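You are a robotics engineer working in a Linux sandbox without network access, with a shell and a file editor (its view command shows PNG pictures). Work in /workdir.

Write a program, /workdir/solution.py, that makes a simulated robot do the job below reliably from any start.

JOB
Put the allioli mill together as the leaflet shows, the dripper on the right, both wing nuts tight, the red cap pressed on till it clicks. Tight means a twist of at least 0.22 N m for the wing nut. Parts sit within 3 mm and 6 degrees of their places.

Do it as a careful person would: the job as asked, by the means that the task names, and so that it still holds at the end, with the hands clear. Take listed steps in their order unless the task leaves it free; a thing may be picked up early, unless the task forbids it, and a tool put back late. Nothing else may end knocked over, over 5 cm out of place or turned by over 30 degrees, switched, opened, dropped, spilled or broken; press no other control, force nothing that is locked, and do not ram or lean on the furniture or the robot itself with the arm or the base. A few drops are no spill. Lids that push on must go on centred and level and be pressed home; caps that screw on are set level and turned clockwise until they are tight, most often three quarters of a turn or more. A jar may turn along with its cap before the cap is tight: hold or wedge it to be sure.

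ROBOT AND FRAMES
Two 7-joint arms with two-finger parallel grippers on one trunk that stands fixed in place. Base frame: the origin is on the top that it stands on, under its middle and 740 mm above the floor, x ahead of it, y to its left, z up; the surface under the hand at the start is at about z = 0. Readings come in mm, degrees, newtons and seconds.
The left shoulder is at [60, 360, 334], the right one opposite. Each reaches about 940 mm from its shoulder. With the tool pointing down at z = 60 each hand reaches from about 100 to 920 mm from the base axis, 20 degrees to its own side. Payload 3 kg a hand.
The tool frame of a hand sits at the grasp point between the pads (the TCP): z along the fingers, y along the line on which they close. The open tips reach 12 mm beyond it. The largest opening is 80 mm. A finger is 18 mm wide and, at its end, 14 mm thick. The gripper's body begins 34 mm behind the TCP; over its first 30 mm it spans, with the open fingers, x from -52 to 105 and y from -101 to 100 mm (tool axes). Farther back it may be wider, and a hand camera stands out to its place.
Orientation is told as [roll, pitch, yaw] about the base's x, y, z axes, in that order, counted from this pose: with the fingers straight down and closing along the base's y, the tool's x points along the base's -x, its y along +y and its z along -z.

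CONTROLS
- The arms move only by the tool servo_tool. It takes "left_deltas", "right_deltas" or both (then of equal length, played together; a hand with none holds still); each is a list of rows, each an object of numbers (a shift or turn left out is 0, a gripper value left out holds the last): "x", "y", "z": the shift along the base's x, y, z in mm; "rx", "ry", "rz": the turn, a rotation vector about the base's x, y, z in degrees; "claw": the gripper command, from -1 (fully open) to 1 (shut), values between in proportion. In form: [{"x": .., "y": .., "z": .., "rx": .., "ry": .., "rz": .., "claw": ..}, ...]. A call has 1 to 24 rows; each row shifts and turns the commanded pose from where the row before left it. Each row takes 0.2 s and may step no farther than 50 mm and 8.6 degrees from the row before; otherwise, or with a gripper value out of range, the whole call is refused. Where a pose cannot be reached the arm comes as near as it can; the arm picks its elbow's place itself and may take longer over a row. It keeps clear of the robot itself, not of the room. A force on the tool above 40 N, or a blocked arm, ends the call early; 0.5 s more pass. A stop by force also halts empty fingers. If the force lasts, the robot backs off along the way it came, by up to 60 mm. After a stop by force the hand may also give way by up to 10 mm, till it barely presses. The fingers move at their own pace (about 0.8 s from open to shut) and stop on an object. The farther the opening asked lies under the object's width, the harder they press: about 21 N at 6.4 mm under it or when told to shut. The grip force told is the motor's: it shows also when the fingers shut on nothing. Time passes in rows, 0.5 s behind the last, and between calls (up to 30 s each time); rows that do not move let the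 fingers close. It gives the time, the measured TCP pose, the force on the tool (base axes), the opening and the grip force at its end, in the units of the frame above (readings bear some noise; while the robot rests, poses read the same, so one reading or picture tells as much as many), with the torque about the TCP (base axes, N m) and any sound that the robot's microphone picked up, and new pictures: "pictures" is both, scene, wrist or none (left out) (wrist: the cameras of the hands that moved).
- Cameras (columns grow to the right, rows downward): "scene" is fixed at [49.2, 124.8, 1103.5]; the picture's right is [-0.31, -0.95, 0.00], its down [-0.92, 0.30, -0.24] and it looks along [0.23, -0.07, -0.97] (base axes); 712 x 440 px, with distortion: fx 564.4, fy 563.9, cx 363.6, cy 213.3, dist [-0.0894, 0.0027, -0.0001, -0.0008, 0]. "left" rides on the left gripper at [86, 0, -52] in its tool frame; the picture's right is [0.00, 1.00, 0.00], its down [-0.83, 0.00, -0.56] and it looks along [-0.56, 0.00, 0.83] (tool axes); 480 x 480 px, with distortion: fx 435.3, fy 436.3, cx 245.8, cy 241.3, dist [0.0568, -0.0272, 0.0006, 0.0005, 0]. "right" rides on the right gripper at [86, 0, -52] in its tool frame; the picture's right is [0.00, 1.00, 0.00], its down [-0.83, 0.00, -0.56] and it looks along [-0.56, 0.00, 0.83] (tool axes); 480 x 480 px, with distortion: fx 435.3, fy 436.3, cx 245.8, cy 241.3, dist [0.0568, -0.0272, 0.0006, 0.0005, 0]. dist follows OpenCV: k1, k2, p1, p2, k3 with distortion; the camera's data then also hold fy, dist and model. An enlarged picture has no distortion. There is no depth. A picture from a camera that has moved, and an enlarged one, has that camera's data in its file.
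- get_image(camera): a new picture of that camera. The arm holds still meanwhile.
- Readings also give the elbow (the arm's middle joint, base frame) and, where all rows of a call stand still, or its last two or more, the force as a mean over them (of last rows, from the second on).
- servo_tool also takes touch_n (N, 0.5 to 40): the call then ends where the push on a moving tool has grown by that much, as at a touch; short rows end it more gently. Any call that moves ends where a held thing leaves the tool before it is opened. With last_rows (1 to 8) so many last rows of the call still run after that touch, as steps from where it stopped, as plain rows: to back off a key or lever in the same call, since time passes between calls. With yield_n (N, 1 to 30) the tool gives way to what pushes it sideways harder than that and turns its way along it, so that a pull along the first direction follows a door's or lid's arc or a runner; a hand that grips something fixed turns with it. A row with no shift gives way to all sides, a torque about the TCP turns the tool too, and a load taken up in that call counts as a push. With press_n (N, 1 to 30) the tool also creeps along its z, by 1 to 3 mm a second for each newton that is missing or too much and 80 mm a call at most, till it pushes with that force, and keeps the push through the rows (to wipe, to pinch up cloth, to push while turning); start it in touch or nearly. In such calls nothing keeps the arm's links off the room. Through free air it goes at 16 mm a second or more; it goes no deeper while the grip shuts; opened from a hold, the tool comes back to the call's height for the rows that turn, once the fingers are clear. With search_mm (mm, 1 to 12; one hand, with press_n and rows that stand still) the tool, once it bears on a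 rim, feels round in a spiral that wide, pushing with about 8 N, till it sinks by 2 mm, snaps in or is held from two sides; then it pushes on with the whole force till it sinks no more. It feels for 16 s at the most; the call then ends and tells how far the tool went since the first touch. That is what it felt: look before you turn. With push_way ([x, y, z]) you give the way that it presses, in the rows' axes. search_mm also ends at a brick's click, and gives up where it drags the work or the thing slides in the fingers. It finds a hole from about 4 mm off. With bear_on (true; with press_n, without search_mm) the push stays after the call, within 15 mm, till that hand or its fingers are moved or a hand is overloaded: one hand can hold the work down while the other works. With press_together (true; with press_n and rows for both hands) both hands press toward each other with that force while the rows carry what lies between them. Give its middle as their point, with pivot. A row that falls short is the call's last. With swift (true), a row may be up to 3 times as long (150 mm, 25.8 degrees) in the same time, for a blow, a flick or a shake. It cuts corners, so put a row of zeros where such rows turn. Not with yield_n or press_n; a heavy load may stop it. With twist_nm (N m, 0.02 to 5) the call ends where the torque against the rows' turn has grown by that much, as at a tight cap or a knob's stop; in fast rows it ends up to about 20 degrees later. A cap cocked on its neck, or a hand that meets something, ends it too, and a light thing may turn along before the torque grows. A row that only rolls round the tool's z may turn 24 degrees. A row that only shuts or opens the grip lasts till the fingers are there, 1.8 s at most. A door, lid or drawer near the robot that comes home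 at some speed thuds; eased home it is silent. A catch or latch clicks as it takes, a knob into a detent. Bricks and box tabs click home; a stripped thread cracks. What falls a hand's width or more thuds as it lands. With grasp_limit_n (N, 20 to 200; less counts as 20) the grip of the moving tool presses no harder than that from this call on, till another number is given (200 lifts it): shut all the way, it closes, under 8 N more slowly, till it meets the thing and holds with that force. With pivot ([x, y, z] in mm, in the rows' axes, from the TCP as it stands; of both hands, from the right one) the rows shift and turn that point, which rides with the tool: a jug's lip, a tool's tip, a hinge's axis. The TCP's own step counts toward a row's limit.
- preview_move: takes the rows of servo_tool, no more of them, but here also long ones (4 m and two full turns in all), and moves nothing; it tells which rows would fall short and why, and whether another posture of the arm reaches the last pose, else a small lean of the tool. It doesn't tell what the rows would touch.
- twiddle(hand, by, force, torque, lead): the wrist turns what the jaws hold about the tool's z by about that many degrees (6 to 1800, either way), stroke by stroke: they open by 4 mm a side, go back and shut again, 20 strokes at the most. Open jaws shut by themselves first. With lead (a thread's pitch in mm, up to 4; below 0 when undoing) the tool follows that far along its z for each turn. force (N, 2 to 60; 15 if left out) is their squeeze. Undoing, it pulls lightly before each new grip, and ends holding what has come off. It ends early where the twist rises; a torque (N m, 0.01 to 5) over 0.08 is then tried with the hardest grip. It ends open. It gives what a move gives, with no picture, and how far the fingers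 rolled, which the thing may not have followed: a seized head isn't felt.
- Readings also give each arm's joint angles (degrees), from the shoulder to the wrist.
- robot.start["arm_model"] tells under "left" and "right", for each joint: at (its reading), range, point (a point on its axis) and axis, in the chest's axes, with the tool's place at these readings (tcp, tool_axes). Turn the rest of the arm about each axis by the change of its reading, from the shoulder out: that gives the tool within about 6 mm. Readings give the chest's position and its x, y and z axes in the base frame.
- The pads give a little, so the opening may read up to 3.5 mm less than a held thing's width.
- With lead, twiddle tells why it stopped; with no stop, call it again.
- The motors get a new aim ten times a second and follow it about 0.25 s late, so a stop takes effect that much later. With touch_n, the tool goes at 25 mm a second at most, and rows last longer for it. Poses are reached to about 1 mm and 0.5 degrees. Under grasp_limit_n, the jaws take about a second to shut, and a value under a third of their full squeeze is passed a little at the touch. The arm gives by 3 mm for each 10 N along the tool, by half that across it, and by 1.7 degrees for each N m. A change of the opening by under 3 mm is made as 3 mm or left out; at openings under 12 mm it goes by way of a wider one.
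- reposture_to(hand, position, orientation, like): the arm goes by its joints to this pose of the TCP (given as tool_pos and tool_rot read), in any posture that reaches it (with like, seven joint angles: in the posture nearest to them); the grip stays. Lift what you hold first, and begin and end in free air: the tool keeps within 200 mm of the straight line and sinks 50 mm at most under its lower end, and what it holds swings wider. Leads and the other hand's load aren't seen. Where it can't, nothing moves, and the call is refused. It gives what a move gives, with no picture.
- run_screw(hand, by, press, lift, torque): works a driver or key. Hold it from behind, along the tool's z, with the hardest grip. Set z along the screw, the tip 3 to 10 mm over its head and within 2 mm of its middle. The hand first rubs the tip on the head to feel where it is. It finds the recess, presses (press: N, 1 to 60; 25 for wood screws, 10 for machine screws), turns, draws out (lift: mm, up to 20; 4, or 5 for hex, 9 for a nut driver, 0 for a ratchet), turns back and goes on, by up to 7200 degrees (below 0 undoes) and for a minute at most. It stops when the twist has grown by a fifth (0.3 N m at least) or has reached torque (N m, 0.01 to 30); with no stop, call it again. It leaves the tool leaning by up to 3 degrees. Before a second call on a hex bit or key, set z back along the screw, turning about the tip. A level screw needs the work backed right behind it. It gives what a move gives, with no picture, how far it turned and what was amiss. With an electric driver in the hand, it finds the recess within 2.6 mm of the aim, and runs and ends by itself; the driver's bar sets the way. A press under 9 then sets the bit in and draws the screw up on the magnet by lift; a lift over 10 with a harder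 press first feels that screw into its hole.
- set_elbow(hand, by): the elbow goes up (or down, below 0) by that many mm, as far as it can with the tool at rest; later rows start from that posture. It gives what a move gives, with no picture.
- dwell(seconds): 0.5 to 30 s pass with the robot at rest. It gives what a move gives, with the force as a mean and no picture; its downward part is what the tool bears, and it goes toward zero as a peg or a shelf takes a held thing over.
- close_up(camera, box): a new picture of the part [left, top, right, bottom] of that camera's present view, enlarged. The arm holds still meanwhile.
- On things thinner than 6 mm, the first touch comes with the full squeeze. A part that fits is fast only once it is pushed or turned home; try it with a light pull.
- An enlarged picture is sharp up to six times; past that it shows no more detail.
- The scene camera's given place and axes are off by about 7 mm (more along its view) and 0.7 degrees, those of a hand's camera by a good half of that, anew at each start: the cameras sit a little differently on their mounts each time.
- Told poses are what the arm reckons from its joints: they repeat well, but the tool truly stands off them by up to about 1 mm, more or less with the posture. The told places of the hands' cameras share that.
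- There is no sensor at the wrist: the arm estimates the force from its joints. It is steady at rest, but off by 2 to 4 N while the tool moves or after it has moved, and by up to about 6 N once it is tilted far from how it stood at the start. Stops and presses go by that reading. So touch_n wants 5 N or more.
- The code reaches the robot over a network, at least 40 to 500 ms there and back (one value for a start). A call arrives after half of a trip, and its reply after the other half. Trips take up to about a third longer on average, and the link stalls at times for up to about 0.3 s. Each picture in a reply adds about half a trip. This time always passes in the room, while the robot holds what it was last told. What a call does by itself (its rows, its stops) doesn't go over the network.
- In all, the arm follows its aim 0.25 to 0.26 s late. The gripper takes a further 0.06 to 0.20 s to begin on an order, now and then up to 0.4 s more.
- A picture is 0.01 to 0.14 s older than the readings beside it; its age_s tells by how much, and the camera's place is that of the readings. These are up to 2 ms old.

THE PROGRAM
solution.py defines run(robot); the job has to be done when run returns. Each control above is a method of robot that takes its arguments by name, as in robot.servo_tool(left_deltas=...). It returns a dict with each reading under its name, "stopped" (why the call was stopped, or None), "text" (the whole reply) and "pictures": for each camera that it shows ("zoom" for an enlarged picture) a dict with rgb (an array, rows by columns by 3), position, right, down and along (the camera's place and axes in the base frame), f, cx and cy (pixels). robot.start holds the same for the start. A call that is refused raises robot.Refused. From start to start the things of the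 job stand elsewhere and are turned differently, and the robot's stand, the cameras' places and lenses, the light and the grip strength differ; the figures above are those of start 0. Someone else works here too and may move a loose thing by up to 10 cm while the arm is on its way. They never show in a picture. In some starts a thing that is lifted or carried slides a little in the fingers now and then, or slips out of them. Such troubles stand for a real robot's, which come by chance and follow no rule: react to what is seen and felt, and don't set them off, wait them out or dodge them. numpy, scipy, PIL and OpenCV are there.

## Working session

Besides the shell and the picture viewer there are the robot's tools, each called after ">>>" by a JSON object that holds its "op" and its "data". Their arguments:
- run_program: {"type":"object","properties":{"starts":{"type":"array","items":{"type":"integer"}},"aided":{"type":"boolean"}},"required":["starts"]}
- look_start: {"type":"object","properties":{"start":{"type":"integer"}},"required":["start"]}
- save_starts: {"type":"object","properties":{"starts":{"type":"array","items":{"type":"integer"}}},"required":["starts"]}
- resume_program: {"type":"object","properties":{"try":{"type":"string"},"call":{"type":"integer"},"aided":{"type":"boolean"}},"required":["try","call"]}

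Start 0 reads:
t: 0.0
left_tool_pos: [519.9, 434.2, 402.0]
left_tool_rot: [0.0, 0.1, 0.0]
left_ft_force: [0.0, 0.0, 0.0]
left_moment: [0.0, 0.0, 0.0]
left_opening: 80.0
left_grasp_force: 0.1
left_joint angles: [-7.6, -16.6, -1.4, 126.2, -0.5, 70.4, -8.7]
left_elbow: [48.9, 361.0, 660.0]
right_tool_pos: [611.9, -133.5, 388.1]
right_tool_rot: [0.0, 0.0, 0.1]
right_ft_force: [0.0, 0.0, 0.0]
right_moment: [0.0, 0.0, 0.0]
right_opening: 80.0
right_grasp_force: 0.1
right_joint angles: [17.7, 6.6, 4.8, 101.9, -0.6, 71.5, 22.6]
right_elbow: [170.1, -317.1, 639.1]
chest position: [0.0, -0.0, 334.2]
chest axes: [[1.0, 0.0004, 0.0], [-0.0004, 1.0, 0.0], [0.0, 0.0, 1.0]]
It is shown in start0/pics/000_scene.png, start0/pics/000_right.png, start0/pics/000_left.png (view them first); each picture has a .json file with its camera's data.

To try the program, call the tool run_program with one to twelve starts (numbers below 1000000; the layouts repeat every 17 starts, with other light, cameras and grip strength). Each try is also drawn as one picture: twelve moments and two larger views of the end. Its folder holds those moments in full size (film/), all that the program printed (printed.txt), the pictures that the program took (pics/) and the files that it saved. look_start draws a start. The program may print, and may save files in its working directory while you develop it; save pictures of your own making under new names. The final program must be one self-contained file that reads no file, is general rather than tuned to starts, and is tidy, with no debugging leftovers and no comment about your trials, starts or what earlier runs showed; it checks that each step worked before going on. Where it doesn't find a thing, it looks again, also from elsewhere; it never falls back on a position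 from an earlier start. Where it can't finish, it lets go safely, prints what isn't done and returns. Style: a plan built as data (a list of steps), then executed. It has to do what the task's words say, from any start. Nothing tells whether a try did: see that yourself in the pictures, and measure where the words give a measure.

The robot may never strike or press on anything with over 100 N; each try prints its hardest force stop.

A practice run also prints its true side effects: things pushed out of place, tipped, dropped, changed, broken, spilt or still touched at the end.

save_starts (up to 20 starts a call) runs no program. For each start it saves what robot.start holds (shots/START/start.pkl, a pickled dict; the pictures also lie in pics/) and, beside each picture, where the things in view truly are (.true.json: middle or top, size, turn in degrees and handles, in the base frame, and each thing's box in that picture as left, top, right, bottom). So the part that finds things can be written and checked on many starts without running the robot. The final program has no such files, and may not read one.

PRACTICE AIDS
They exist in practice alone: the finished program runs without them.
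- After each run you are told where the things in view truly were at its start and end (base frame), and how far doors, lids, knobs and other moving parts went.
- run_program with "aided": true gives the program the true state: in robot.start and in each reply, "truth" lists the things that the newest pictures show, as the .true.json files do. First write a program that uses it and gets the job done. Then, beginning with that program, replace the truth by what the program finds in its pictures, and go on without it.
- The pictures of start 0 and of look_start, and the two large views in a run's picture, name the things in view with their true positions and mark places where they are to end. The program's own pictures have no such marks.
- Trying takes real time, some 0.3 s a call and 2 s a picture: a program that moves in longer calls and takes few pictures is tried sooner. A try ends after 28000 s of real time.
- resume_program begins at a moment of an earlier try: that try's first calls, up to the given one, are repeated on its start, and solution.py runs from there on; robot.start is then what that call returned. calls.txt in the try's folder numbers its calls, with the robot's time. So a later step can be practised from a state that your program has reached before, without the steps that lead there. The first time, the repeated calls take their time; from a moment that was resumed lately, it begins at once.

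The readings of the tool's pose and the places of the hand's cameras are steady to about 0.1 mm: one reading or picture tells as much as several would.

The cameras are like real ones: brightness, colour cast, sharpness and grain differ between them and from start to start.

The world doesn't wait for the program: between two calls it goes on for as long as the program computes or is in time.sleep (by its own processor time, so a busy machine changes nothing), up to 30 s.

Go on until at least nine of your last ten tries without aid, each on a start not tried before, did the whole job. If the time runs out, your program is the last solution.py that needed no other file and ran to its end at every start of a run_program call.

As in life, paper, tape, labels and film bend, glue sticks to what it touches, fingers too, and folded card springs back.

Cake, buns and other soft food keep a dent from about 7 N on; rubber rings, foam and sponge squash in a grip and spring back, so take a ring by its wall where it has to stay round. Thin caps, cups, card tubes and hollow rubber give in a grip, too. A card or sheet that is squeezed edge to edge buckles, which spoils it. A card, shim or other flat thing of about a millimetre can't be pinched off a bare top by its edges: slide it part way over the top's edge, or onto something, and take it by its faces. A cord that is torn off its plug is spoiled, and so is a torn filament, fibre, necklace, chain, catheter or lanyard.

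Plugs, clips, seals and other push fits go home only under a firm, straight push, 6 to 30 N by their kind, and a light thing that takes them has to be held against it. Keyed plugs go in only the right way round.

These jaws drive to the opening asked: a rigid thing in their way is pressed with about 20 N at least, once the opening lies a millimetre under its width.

```bash
cd /workdir && ls -laR . | head -50 && cat start0/pics/*.json && nproc && free -g && python3 -c "import cv2, numpy, scipy; print(cv2.__version__, numpy.__version__, scipy.__version__)"; pip list 2>/dev/null
```

```text
.:
total 16
drwxr-xr-x  4 agent agent 4096 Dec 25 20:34 .
drwxr-xr-x 22 root  root  4096 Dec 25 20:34 ..
drwxr-xr-x  2 agent agent 4096 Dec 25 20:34 pics
drwxr-xr-x  3 agent agent 4096 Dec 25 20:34 start0

./pics:
total 8
drwxr-xr-x 2 agent agent 4096 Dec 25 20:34 .
drwxr-xr-x 4 agent agent 4096 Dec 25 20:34 ..

./start0:
total 12
drwxr-xr-x 3 agent agent 4096 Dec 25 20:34 .
drwxr-xr-x 4 agent agent 4096 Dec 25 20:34 ..
drwxr-xr-x 2 agent agent 4096 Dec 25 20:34 pics

./start0/pics:
total 952
drwxr-xr-x 2 agent agent   4096 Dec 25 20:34 .
drwxr-xr-x 3 agent agent   4096 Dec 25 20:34 ..
-rw-r--r-- 1 agent agent    270 Jan  1  1970 000_left.json
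-rw-r--r-- 1 agent agent 220661 Jan  1  1970 000_left.png
-rw-r--r-- 1 agent agent    272 Jan  1  1970 000_right.json
-rw-r--r-- 1 agent agent 264293 Jan  1  1970 000_right.png
-rw-r--r-- 1 agent agent    275 Jan  1  1970 000_scene.json
-rw-r--r-- 1 agent agent 463144 Jan  1  1970 000_scene.png
{"position": [434.5, 434.3, 453.8], "right": [-0.001, 1.0, -0.0005], "down": [0.8284, 0.0011, 0.5602], "along": [0.5602, 0.0001, -0.8284], "f": 435.3, "cx": 245.8, "cy": 241.3, "fy": 436.3, "dist": [0.0568, -0.0272, 0.0006, 0.0005, 0], "model": "radial", "age_s": 0.028}{"position": [526.5, -133.6, 440.3], "right": [-0.0014, 1.0, -0.0003], "down": [0.8277, 0.0013, 0.5611], "along": [0.5611, 0.0005, -0.8277], "f": 435.3, "cx": 245.8, "cy": 241.3, "fy": 436.3, "dist": [0.0568, -0.0272, 0.0006, 0.0005, 0], "model": "radial", "age_s": 0.052}{"position": [49.2, 124.8, 1103.5], "right": [-0.3115, -0.9503, 0.0], "down": [-0.9227, 0.3024, -0.2391], "along": [0.2272, -0.0745, -0.971], "f": 564.4, "cx": 363.6, "cy": 213.3, "fy": 563.9, "dist": [-0.0894, 0.0027, -0.0001, -0.0008, 0], "model": "radial", "age_s": 0.093}2
               total        used        free      shared  buff/cache   available
Mem:               3           0           3           0           0           3
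Swap:              0           0           0
4.12.0 2.3.5 1.16.1
```

View /workdir/start0/pics/000_scene.png

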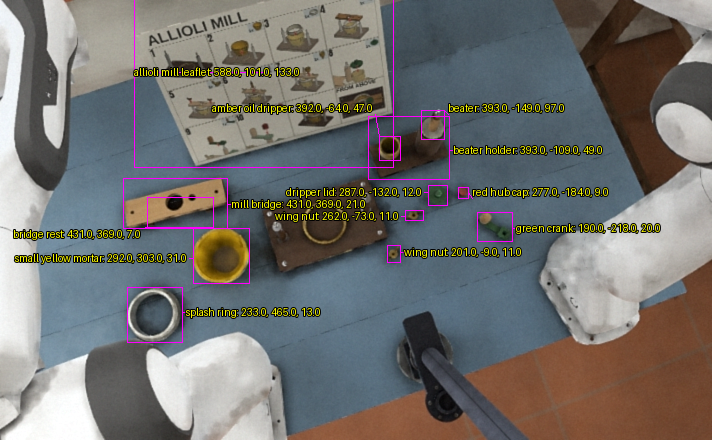

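View /workdir/start0/pics/000_right.png

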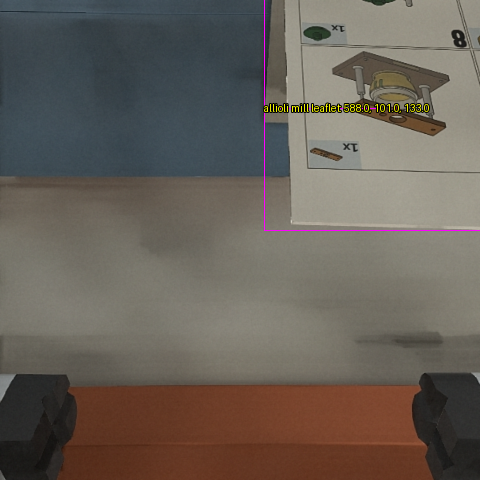

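View /workdir/start0/pics/000_left.png

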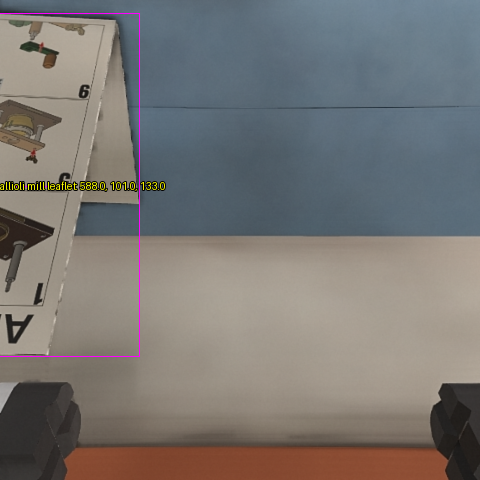

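>>> {"op": "save_starts", "data": {"starts": [0,1,2,3,4,5,6,7,8,9,10,11,12,13,14,15,16]}}

```text
shots/0: start.pkl, pics/000_scene.true.json, pics/000_right.true.json, pics/000_left.true.json
shots/1: start.pkl, pics/000_scene.true.json, pics/000_right.true.json, pics/000_left.true.json
shots/2: start.pkl, pics/000_scene.true.json, pics/000_right.true.json, pics/000_left.true.json
shots/3: start.pkl, pics/000_scene.true.json, pics/000_right.true.json, pics/000_left.true.json
shots/4: start.pkl, pics/000_scene.true.json, pics/000_right.true.json, pics/000_left.true.json
shots/5: start.pkl, pics/000_scene.true.json, pics/000_right.true.json, pics/000_left.true.json
shots/6: start.pkl, pics/000_scene.true.json, pics/000_right.true.json, pics/000_left.true.json
shots/7: start.pkl, pics/000_scene.true.json, pics/000_right.true.json, pics/000_left.true.json
shots/8: start.pkl, pics/000_scene.true.json, pics/000_right.true.json, pics/000_left.true.json
shots/9: start.pkl, pics/000_scene.true.json, pics/000_right.true.json, pics/000_left.true.json
shots/10: start.pkl, pics/000_scene.true.json, pics/000_right.true.json, pics/000_left.true.json
shots/11: start.pkl, pics/000_scene.true.json, pics/000_right.true.json, pics/000_left.true.json
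shots/12: start.pkl, pics/000_scene.true.json, pics/000_right.true.json, pics/000_left.true.json
shots/13: start.pkl, pics/000_scene.true.json, pics/000_right.true.json, pics/000_left.true.json
shots/14: start.pkl, pics/000_scene.true.json, pics/000_right.true.json, pics/000_left.true.json
shots/15: start.pkl, pics/000_scene.true.json, pics/000_right.true.json, pics/000_left.true.json
shots/16: start.pkl, pics/000_scene.true.json, pics/000_right.true.json, pics/000_left.true.json
```

```bash
cd /workdir && ls -R shots/0; cat shots/0/pics/000_scene.true.json; echo; python3 -c "
import pickle
s=pickle.load(open('shots/0/start.pkl','rb'))
for k,v in s.items():
    if k=='pictures':
        for c,p in v.items(): print(c,{a:(b if a!='rgb' else b.shape) for a,b in p.items()})
    else: print(k,repr(v))
"
```

```text
shots/0:
pics
start.pkl

shots/0/pics:
000_left.json
000_left.png
000_left.true.json
000_right.json
000_right.png
000_right.true.json
000_scene.json
000_scene.png
000_scene.true.json
{"time_s": 0.0, "things": [{"name": "small yellow mortar", "centre": [292.0, 303.0, 31.0], "size": [104.0, 104.0, 62.0], "yaw": -114.0, "tilt": 0, "foot_top_z": [0.0, 62.0], "box": [193, 228, 249, 283]}, {"name": "splash ring", "centre": [233.0, 465.0, 13.0], "size": [102.0, 102.0, 26.0], "yaw": -101.0, "tilt": 0, "foot_top_z": [0.0, 26.0], "box": [127, 287, 182, 342]}, {"name": "mill bridge", "centre": [431.0, 369.0, 21.0], "size": [200.0, 52.0, 14.0], "yaw": -94.0, "tilt": 0, "foot_top_z": [14.0, 28.0], "box": [123, 178, 227, 228]}, {"name": "amber oil dripper", "centre": [392.0, -64.0, 47.0], "size": [40.0, 40.0, 62.0], "yaw": -89.0, "tilt": 0, "foot_top_z": [16.0, 78.0], "box": [379, 136, 400, 160]}, {"name": "dripper lid", "centre": [287.0, -132.0, 12.0], "size": [40.0, 40.0, 23.0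], "yaw": -102.0, "tilt": 0, "foot_top_z": [0.0, 23.0], "box": [428, 185, 447, 205]}, {"name": "beater", "centre": [393.0, -149.0, 97.0], "size": [43.0, 43.0, 164.0], "yaw": -89.0, "tilt": 0, "foot_top_z": [15.0, 179.0], "box": [421, 110, 444, 139]}, {"name": "green crank", "centre": [190.0, -218.0, 20.0], "size": [70.0, 22.0, 40.0], "yaw": -143.0, "tilt": 0, "foot_top_z": [0.0, 40.0], "box": [477, 212, 512, 241]}, {"name": "wing nut", "centre": [262.0, -73.0, 11.0], "size": [38.0, 17.0, 22.0], "yaw": -87.0, "tilt": 0, "foot_top_z": [0.0, 22.0], "box": [405, 210, 423, 220]}, {"name": "wing nut", "centre": [201.0, -9.0, 11.0], "size": [38.0, 17.0, 22.0], "yaw": -55.0, "tilt": 0, "foot_top_z": [0.0, 22.0], "box": [387, 245, 400, 262]}, {"name": "red hub cap", "centre": [277.0, -184.0, 9.0], "size": [18.0, 18.0, 17.0], "yaw": -87.0, "tilt": 0, "foot_top_z": [0.0, 17.0], "box": [458, 187, 468, 198]}, {"name": "allioli mill leaflet", "centre": [588.0, 101.0, 133.0], "size": [420.0, 193.0, 265.0], "yaw": -92.0, "tilt": 0, "foot_top_z": [0.0, 265.0], "box": [134, -25, 393, 167]}, {"name": "bridge rest", "centre": [431.0, 369.0, 7.0], "size": [132.0, 60.0, 14.0], "yaw": -94.0, "tilt": 0, "foot_top_z": [0.0, 14.0], "box": [147, 197, 213, 227]}, {"name": "beater holder", "centre": [393.0, -109.0, 49.0], "size": [150.0, 70.0, 98.0], "yaw": -89.0, "tilt": 0, "foot_top_z": [0.0, 98.0], "box": [368, 116, 449, 179]}]}
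stopped None
text 't: 0.0\nleft_tool_pos: [519.9, 434.2, 402.0]\nleft_tool_rot: [0.0, 0.1, 0.0]\nleft_ft_force: [0.0, 0.0, 0.0]\nleft_moment: [0.0, 0.0, 0.0]\nleft_opening: 80.0\nleft_grasp_force: 0.1\nleft_joint angles: [-7.6, -16.6, -1.4, 126.2, -0.5, 70.4, -8.7]\nleft_elbow: [48.9, 361.0, 660.0]\nright_tool_pos: [611.9, -133.5, 388.1]\nright_tool_rot: [0.0, 0.0, 0.1]\nright_ft_force: [0.0, 0.0, 0.0]\nright_moment: [0.0, 0.0, 0.0]\nright_opening: 80.0\nright_grasp_force: 0.1\nright_joint angles: [17.7, 6.6, 4.8, 101.9, -0.6, 71.5, 22.6]\nright_elbow: [170.1, -317.1, 639.1]\nchest position: [0.0, -0.0, 334.2]\nchest axes: [[1.0, 0.0004, 0.0], [-0.0004, 1.0, 0.0], [0.0, 0.0, 1.0]]'
t 0.0
left_tool_pos [519.9, 434.2, 402.0]
left_tool_rot [0.0, 0.1, 0.0]
left_ft_force [0.0, 0.0, 0.0]
left_moment [0.0, 0.0, 0.0]
left_opening 80.0
left_grasp_force 0.1
left_joint angles [-7.6, -16.6, -1.4, 126.2, -0.5, 70.4, -8.7]
left_elbow [48.9, 361.0, 660.0]
right_tool_pos [611.9, -133.5, 388.1]
right_tool_rot [0.0, 0.0, 0.1]
right_ft_force [0.0, 0.0, 0.0]
right_moment [0.0, 0.0, 0.0]
right_opening 80.0
right_grasp_force 0.1
right_joint angles [17.7, 6.6, 4.8, 101.9, -0.6, 71.5, 22.6]
right_elbow [170.1, -317.1, 639.1]
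chest position [0.0, -0.0, 334.2]
chest axes [[1.0, 0.0004, 0.0], [-0.0004, 1.0, 0.0], [0.0, 0.0, 1.0]]
scene {'position': array([  49.2,  124.8, 1103.5]), 'right': array([-0.3115, -0.9503,  0.    ]), 'down': array([-0.9227,  0.3024, -0.2391]), 'along': array([ 0.2272, -0.0745, -0.971 ]), 'f': 564.4, 'cx': 363.6, 'cy': 213.3, 'fy': 563.9, 'dist': array([-0.0894,  0.0027, -0.0001, -0.0008,  0.    ]), 'model': 'radial', 'age_s': 0.093, 'rgb': (440, 712, 3)}
right {'position': array([ 526.5, -133.6,  440.3]), 'right': array([-1.4e-03,  1.0e+00, -3.0e-04]), 'down': array([0.8277, 0.0013, 0.5611]), 'along': array([ 5.611e-01,  5.000e-04, -8.277e-01]), 'f': 435.3, 'cx': 245.8, 'cy': 241.3, 'fy': 436.3, 'dist': array([ 0.0568, -0.0272,  0.0006,  0.0005,  0.    ]), 'model': 'radial', 'age_s': 0.052, 'rgb': (480, 480, 3)}
left {'position': array([434.5, 434.3, 453.8]), 'right': array([-1.e-03,  1.e+00, -5.e-04]), 'down': array([0.8284, 0.0011, 0.5602]), 'along': array([ 5.602e-01,  1.000e-04, -8.284e-01]), 'f': 435.3, 'cx': 245.8, 'cy': 241.3, 'fy': 436.3, 'dist': array([ 0.0568, -0.0272,  0.0006,  0.0005,  0.    ]), 'model': 'radial', 'age_s': 0.028, 'rgb': (480, 480, 3)}
arm_model {'left': {'at': [-7.55, -16.58, -1.42, 126.23, -0.46, 70.41, -8.74], 'range': [[-164.0, 164.0], [-99.0, 99.0], [-164.0, 164.0], [6.0, 174.0], [-164.0, 164.0], [-33.0, 179.0], [-209.0, 119.0]], 'point': [[60.0, 360.0, 0.0], [60.0, 360.0, 0.0], [-29.4, 348.1, 302.9], [48.7, 360.6, 326.4], [433.4, 420.5, 275.0], [433.4, 420.5, 275.0], [520.3, 434.0, 167.9]], 'axis': [[0.0, 0.0, -1.0], [-0.1314, 0.9913, 0.0], [0.2829, 0.0375, -0.9584], [-0.155, 0.9879, -0.0071], [-0.9308, -0.1436, 0.3363], [-0.1523, 0.9883, 0.0005], [0.0011, -0.0003, 1.0]], 'slides': [False, False, False, False, False, False, False], 'tcp':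 [520.2, 434.0, 67.9], 'tool_axes': [[-1.0, -0.0004, 0.0011], [-0.0004, 1.0, 0.0003], [-0.0011, 0.0003, -1.0]]}, 'right': {'at': [17.75, 6.56, 4.77, 101.92, -0.57, 71.54, 22.64], 'range': [[-164.0, 164.0], [-99.0, 99.0], [-164.0, 164.0], [6.0, 174.0], [-164.0, 164.0], [-33.0, 179.0], [-209.0, 119.0]], 'point': [[60.0, -360.0, 0.0], [60.0, -360.0, 0.0], [94.4, -349.0, 314.0], [170.1, -317.6, 304.6], [530.6, -167.9, 261.3], [530.6, -167.9, 261.3], [611.8, -133.9, 154.3]], 'axis': [[0.0, 0.0, 1.0], [-0.3048, 0.9524, 0.0], [0.1088, 0.0348, 0.9935], [-0.3825, 0.9239, 0.0095], [0.8753, 0.3656, -0.3166], [-0.3854, 0.9227, 0.0001], [0.0, 0.0001, -1.0]], 'slides': [False, False, False, False, False, False, False], 'tcp': [611.8, -133.9, 54.3], 'tool_axes': [[-1.0, -0.0006, 0.0], [-0.0006, 1.0, 0.0001], [0.0, 0.0001, -1.0]]}}
```

```bash
cd /workdir && python3 -c "
from PIL import Image
ims=[Image.open(f'shots/{i}/pics/000_scene.png') for i in range(17)]
print([i.size for i in ims])
for k,(a,b) in enumerate([(0,6),(6,12),(12,17)]):
    W=Image.new('RGB',(712*2,440*3))
    for j,i in enumerate(range(a,b)):
        W.paste(ims[i],((j%2)*712,(j//2)*440))
    W.save(f'/tmp/m{k}.png')
"
python3 -c "
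import json,pickle
for i in range(17):
    t=json.load(open(f'/workdir/shots/{i}/pics/000_scene.true.json'))
    s=pickle.load(open(f'/workdir/shots/{i}/start.pkl','rb'))
    print('---',i,s['left_tool_pos'],s['right_tool_pos'],s['pictures']['scene']['position'], s['chest position'])
    for th in t['things']: print('   ',th['name'],th['centre'],th['size'],th['yaw'],th['foot_top_z'])
" | head -130
```

```text
[(712, 440), (712, 440), (712, 440), (712, 440), (712, 440), (712, 440), (712, 440), (712, 440), (712, 440), (712, 440), (712, 440), (712, 440), (712, 440), (712, 440), (712, 440), (712, 440), (712, 440)]
--- 0 [519.9, 434.2, 402.0] [611.9, -133.5, 388.1] [  49.2  124.8 1103.5] [0.0, -0.0, 334.2]
    small yellow mortar [292.0, 303.0, 31.0] [104.0, 104.0, 62.0] -114.0 [0.0, 62.0]
    splash ring [233.0, 465.0, 13.0] [102.0, 102.0, 26.0] -101.0 [0.0, 26.0]
    mill bridge [431.0, 369.0, 21.0] [200.0, 52.0, 14.0] -94.0 [14.0, 28.0]
    amber oil dripper [392.0, -64.0, 47.0] [40.0, 40.0, 62.0] -89.0 [16.0, 78.0]
    dripper lid [287.0, -132.0, 12.0] [40.0, 40.0, 23.0] -102.0 [0.0, 23.0]
    beater [393.0, -149.0, 97.0] [43.0, 43.0, 164.0] -89.0 [15.0, 179.0]
    green crank [190.0, -218.0, 20.0] [70.0, 22.0, 40.0] -143.0 [0.0, 40.0]
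    wing nut [262.0, -73.0, 11.0] [38.0, 17.0, 22.0] -87.0 [0.0, 22.0]
    wing nut [201.0, -9.0, 11.0] [38.0, 17.0, 22.0] -55.0 [0.0, 22.0]
    red hub cap [277.0, -184.0, 9.0] [18.0, 18.0, 17.0] -87.0 [0.0, 17.0]
    allioli mill leaflet [588.0, 101.0, 133.0] [420.0, 193.0, 265.0] -92.0 [0.0, 265.0]
    bridge rest [431.0, 369.0, 7.0] [132.0, 60.0, 14.0] -94.0 [0.0, 14.0]
    beater holder [393.0, -109.0, 49.0] [150.0, 70.0, 98.0] -89.0 [0.0, 98.0]
--- 1 [501.3, 125.7, 319.2] [459.8, -385.2, 376.0] [ -35.6  -26.7 1103.3] [-0.0, 0.1, 334.0]
    small yellow mortar [189.0, 196.0, 31.0] [104.0, 104.0, 62.0] -85.0 [0.0, 62.0]
    splash ring [424.0, 368.0, 13.0] [102.0, 102.0, 26.0] -77.0 [0.0, 26.0]
    mill bridge [375.0, 192.0, 21.0] [200.0, 52.0, 14.0] -56.0 [14.0, 28.0]
    amber oil dripper [452.0, -174.0, 47.0] [40.0, 40.0, 62.0] -118.0 [16.0, 78.0]
    dripper lid [320.0, -280.0, 12.0] [40.0, 40.0, 23.0] -88.0 [0.0, 23.0]
    beater [413.0, -249.0, 97.0] [43.0, 43.0, 164.0] -118.0 [15.0, 179.0]
    green crank [335.0, -400.0, 20.0] [70.0, 22.0, 40.0] -98.0 [0.0, 40.0]
    wing nut [237.0, -196.0, 11.0] [38.0, 17.0, 22.0] -94.0 [0.0, 22.0]
    wing nut [185.0, -104.0, 11.0] [38.0, 17.0, 22.0] -44.0 [0.0, 22.0]
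    red hub cap [225.0, -324.0, 9.0] [18.0, 18.0, 17.0] -76.0 [0.0, 17.0]
    allioli mill leaflet [625.0, 46.0, 133.0] [420.0, 193.0, 265.0] -90.0 [0.0, 265.0]
    bridge rest [375.0, 192.0, 7.0] [132.0, 60.0, 14.0] -56.0 [0.0, 14.0]
    beater holder [431.0, -214.0, 49.0] [150.0, 70.0, 98.0] -118.0 [0.0, 98.0]
--- 2 [580.1, 107.6, 361.1] [476.1, -268.6, 299.2] [ -69.4  135.  1054.5] [-0.1, -0.0, 333.9]
    small yellow mortar [203.0, 206.0, 31.0] [104.0, 104.0, 62.0] -86.0 [0.0, 62.0]
    splash ring [277.0, 366.0, 13.0] [102.0, 102.0, 26.0] -86.0 [0.0, 26.0]
    mill bridge [423.0, 317.0, 21.0] [200.0, 52.0, 14.0] -93.0 [14.0, 28.0]
    amber oil dripper [417.0, -235.0, 47.0] [40.0, 40.0, 62.0] -87.0 [16.0, 78.0]
    dripper lid [306.0, -265.0, 12.0] [40.0, 40.0, 23.0] -96.0 [0.0, 23.0]
    beater [422.0, -320.0, 97.0] [43.0, 43.0, 164.0] -87.0 [15.0, 179.0]
    green crank [242.0, -388.0, 20.0] [70.0, 22.0, 40.0] -106.0 [0.0, 40.0]
    wing nut [252.0, -227.0, 11.0] [38.0, 17.0, 22.0] -80.0 [0.0, 22.0]
    wing nut [202.0, -157.0, 11.0] [38.0, 17.0, 22.0] -77.0 [0.0, 22.0]
    red hub cap [188.0, -327.0, 9.0] [18.0, 18.0, 17.0] -84.0 [0.0, 17.0]
    beater holder [419.0, -280.0, 49.0] [150.0, 70.0, 98.0] -87.0 [0.0, 98.0]
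    allioli mill leaflet [590.0, 20.0, 133.0] [420.0, 193.0, 265.0] -88.0 [0.0, 265.0]
    bridge rest [423.0, 317.0, 7.0] [132.0, 60.0, 14.0] -93.0 [0.0, 14.0]
--- 3 [519.4, 115.5, 344.9] [596.4, -324.3, 359.2] [ -19.7  -99.7 1087.6] [0.0, -0.1, 333.9]
    small yellow mortar [226.0, 226.0, 31.0] [104.0, 104.0, 62.0] -80.0 [0.0, 62.0]
    splash ring [223.0, 378.0, 13.0] [102.0, 102.0, 26.0] -79.0 [0.0, 26.0]
    mill bridge [438.0, 266.0, 21.0] [200.0, 52.0, 14.0] -87.0 [14.0, 28.0]
    amber oil dripper [474.0, -254.0, 47.0] [40.0, 40.0, 62.0] -100.0 [16.0, 78.0]
    dripper lid [308.0, -289.0, 12.0] [40.0, 40.0, 23.0] -97.0 [0.0, 23.0]
    beater [459.0, -337.0, 97.0] [43.0, 43.0, 164.0] -100.0 [15.0, 179.0]
    green crank [359.0, -401.0, 20.0] [70.0, 22.0, 40.0] -93.0 [0.0, 40.0]
    wing nut [210.0, -148.0, 11.0] [38.0, 17.0, 22.0] -139.0 [0.0, 22.0]
    wing nut [451.0, -100.0, 11.0] [38.0, 17.0, 22.0] -48.0 [0.0, 22.0]
    red hub cap [292.0, -187.0, 9.0] [18.0, 18.0, 17.0] -71.0 [0.0, 17.0]
    allioli mill leaflet [602.0, 84.0, 133.0] [420.0, 193.0, 265.0] -89.0 [0.0, 265.0]
    beater holder [466.0, -298.0, 49.0] [150.0, 70.0, 98.0] -100.0 [0.0, 98.0]
    bridge rest [438.0, 266.0, 7.0] [132.0, 60.0, 14.0] -87.0 [0.0, 14.0]
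--- 4 [518.3, 63.9, 350.4] [479.1, -288.6, 332.4] [ -69.1   28.5 1063.8] [0.2, -0.1, 334.0]
    small yellow mortar [269.0, 182.0, 31.0] [104.0, 104.0, 62.0] -86.0 [0.0, 62.0]
    splash ring [331.0, 390.0, 13.0] [102.0, 102.0, 26.0] -57.0 [0.0, 26.0]
    mill bridge [468.0, 299.0, 21.0] [200.0, 52.0, 14.0] -87.0 [14.0, 28.0]
    amber oil dripper [430.0, -215.0, 47.0] [40.0, 40.0, 62.0] -88.0 [16.0, 78.0]
    dripper lid [326.0, -267.0, 12.0] [40.0, 40.0, 23.0] -105.0 [0.0, 23.0]
    beater [432.0, -300.0, 97.0] [43.0, 43.0, 164.0] -88.0 [15.0, 179.0]
    green crank [328.0, -373.0, 20.0] [70.0, 22.0, 40.0] -143.0 [0.0, 40.0]
    wing nut [146.0, -89.0, 11.0] [38.0, 17.0, 22.0] -108.0 [0.0, 22.0]
    wing nut [241.0, -211.0, 11.0] [38.0, 17.0, 22.0] -37.0 [0.0, 22.0]
    red hub cap [176.0, -326.0, 9.0] [18.0, 18.0, 17.0] -98.0 [0.0, 17.0]
    allioli mill leaflet [610.0, -56.0, 133.0] [420.0, 193.0, 265.0] -92.0 [0.0, 265.0]
    beater holder [431.0, -260.0, 49.0] [150.0, 70.0, 98.0] -88.0 [0.0, 98.0]
    bridge rest [468.0, 299.0, 7.0] [132.0, 60.0, 14.0] -87.0 [0.0, 14.0]
--- 5 [513.7, 132.3, 365.0] [446.9, -294.2, 346.8] [  58.8  -45.6 1118.8] [-0.1, 0.0, 333.9]
    small yellow mortar [222.0, 189.0, 31.0] [104.0, 104.0, 62.0] -60.0 [0.0, 62.0]
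    splash ring [251.0, 387.0, 13.0] [102.0, 102.0, 26.0] -127.0 [0.0, 26.0]
    mill bridge [457.0, 294.0, 21.0] [200.0, 52.0, 14.0] -98.0 [14.0, 28.0]
    amber oil dripper [454.0, -99.0, 47.0] [40.0, 40.0, 62.0] -85.0 [16.0, 78.0]
    dripper lid [301.0, -288.0, 12.0] [40.0, 40.0, 23.0] -81.0 [0.0, 23.0]
    beater [462.0, -183.0, 97.0] [43.0, 43.0, 164.0] -85.0 [15.0, 179.0]
    green crank [370.0, -369.0, 20.0] [70.0, 22.0, 40.0] -107.0 [0.0, 40.0]
    wing nut [191.0, -103.0, 11.0] [38.0, 17.0, 22.0] -137.0 [0.0, 22.0]
    wing nut [363.0, -208.0, 11.0] [38.0, 17.0, 22.0] -50.0 [0.0, 22.0]
    red hub cap [292.0, -233.0, 9.0] [18.0, 18.0, 17.0] -64.0 [0.0, 17.0]
    allioli mill leaflet [619.0, 2.0, 133.0] [420.0, 193.0, 265.0] -91.0 [0.0, 265.0]
    beater holder [458.0, -144.0, 49.0] [150.0, 70.0, 98.0] -85.0 [0.0, 98.0]
    bridge rest [457.0, 294.0, 7.0] [132.0, 60.0, 14.0] -98.0 [0.0, 14.0]
--- 6 [528.1, 103.9, 379.5] [522.6, -391.1, 373.6] [ -85.7   29.9 1069.1] [0.0, -0.0, 334.0]
    small yellow mortar [298.0, 211.0, 31.0] [104.0, 104.0, 62.0] -81.0 [0.0, 62.0]
    splash ring [326.0, 369.0, 13.0] [102.0, 102.0, 26.0] -85.0 [0.0, 26.0]
    mill bridge [464.0, 301.0, 21.0] [200.0, 52.0, 14.0] -81.0 [14.0, 28.0]
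    amber oil dripper [421.0, -166.0, 47.0] [40.0, 40.0, 62.0] -98.0 [16.0, 78.0]
    dripper lid [328.0, -272.0, 12.0] [40.0, 40.0, 23.0] -105.0 [0.0, 23.0]
    beater [409.0, -250.0, 97.0] [43.0, 43.0, 164.0] -98.0 [15.0, 179.0]
    green crank [323.0, -365.0, 20.0] [70.0, 22.0, 40.0] -96.0 [0.0, 40.0]
    wing nut [188.0, -139.0, 11.0] [38.0, 17.0, 22.0] -131.0 [0.0, 22.0]
    wing nut [298.0, -178.0, 11.0] [38.0, 17.0, 22.0] -91.0 [0.0, 22.0]
    red hub cap [139.0, -268.0, 9.0] [18.0, 18.0, 17.0] -93.0 [0.0, 17.0]
    allioli mill leaflet [593.0, -42.0, 133.0] [420.0, 193.0, 265.0] -86.0 [0.0, 265.0]
    beater holder [415.0, -210.0, 49.0] [150.0, 70.0, 98.0] -98.0 [0.0, 98.0]
    bridge rest [464.0, 301.0, 7.0] [132.0, 60.0, 14.0] -81.0 [0.0, 14.0]
--- 7 [570.0, 178.8, 335.3] [521.3, -394.6, 308.8] [-4.6500e+01 -1.0000e-01  1.0852e+03] [0.1, 0.0, 334.2]
    small yellow mortar [241.0, 199.0, 31.0] [104.0, 104.0, 62.0] -106.0 [0.0, 62.0]
    splash ring [312.0, 388.0, 13.0] [102.0, 102.0, 26.0] -112.0 [0.0, 26.0]
    mill bridge [434.0, 250.0, 21.0] [200.0, 52.0, 14.0] -89.0 [14.0, 28.0]
    amber oil dripper [453.0, -183.0, 47.0] [40.0, 40.0, 62.0] -101.0 [16.0, 78.0]
    dripper lid [328.0, -157.0, 12.0] [40.0, 40.0, 23.0] -73.0 [0.0, 23.0]
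    beater [438.0, -266.0, 97.0] [43.0, 43.0, 164.0] -101.0 [15.0, 179.0]
    green crank [392.0, -395.0, 20.0] [70.0, 22.0, 40.0] -93.0 [0.0, 40.0]
    wing nut [145.0, -67.0, 11.0] [38.0, 17.0, 22.0] -100.0 [0.0, 22.0]
    wing nut [357.0, -220.0, 11.0] [38.0, 17.0, 22.0] -81.0 [0.0, 22.0]
    red hub cap [362.0, -271.0, 9.0] [18.0, 18.0, 17.0] -127.0 [0.0, 17.0]
    allioli mill leaflet [613.0, -35.0, 133.0] [420.0, 193.0, 265.0] -90.0 [0.0, 265.0]
    beater holder [445.0, -227.0, 49.0] [150.0, 70.0, 98.0] -101.0 [0.0, 98.0]
    bridge rest [434.0, 250.0, 7.0] [132.0, 60.0, 14.0] -89.0 [0.0, 14.0]
--- 8 [535.9, 105.7, 399.8] [458.0, -328.0, 382.9] [ -686.  -1824.6   818.8] [0.2, -0.0, 333.9]
    small yellow mortar [320.0, 205.0, 31.0] [104.0, 104.0, 62.0] -103.0 [0.0, 62.0]
    splash ring [245.0, 347.0, 13.0] [102.0, 102.0, 26.0] -91.0 [0.0, 26.0]
    mill bridge [435.0, 234.0, 21.0] [200.0, 52.0, 14.0] -91.0 [14.0, 28.0]
    amber oil dripper [417.0, -240.0, 47.0] [40.0, 40.0, 62.0] -95.0 [16.0, 78.0]
    dripper lid [331.0, -176.0, 12.0] [40.0, 40.0, 23.0] -108.0 [0.0, 23.0]
    beater [410.0, -325.0, 97.0] [43.0, 43.0, 164.0] -95.0 [15.0, 179.0]
    green crank [280.0, -377.0, 20.0] [70.0, 22.0, 40.0] -99.0 [0.0, 40.0]
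    wing nut [255.0, -190.0, 11.0] [38.0, 17.0, 22.0] -77.0 [0.0, 22.0]
    wing nut [421.0, -157.0, 11.0] [38.0, 17.0, 22.0] -54.0 [0.0, 22.0]
    red hub cap [284.0, -267.0, 9.0] [18.0, 18.0, 17.0] -109.0 [0.0, 17.0]
    allioli mill leaflet [612.0, 41.0, 133.0] [420.0, 193.0, 265.0] -94.0 [0.0, 265.0]
    beater holder [413.0, -285.0, 49.0] [150.0, 70.0, 98.0] -95.0 [0.0, 98.0]
--- 9 [593.4, 157.3, 379.7] [513.0, -263.5, 375.3] [ -20.8   59.1 1058.3] [-0.1, 0.1, 334.0]
    small yellow mortar [312.0, 212.0, 31.0] [104.0, 104.0, 62.0] -85.0 [0.0, 62.0]
    splash ring [354.0, 362.0, 13.0] [102.0, 102.0, 26.0] -112.0 [0.0, 26.0]
    mill bridge [515.0, 275.0, 21.0] [200.0, 52.0, 14.0] -57.0 [14.0, 28.0]
    amber oil dripper [402.0, -227.0, 47.0] [40.0, 40.0, 62.0] -88.0 [16.0, 78.0]
```

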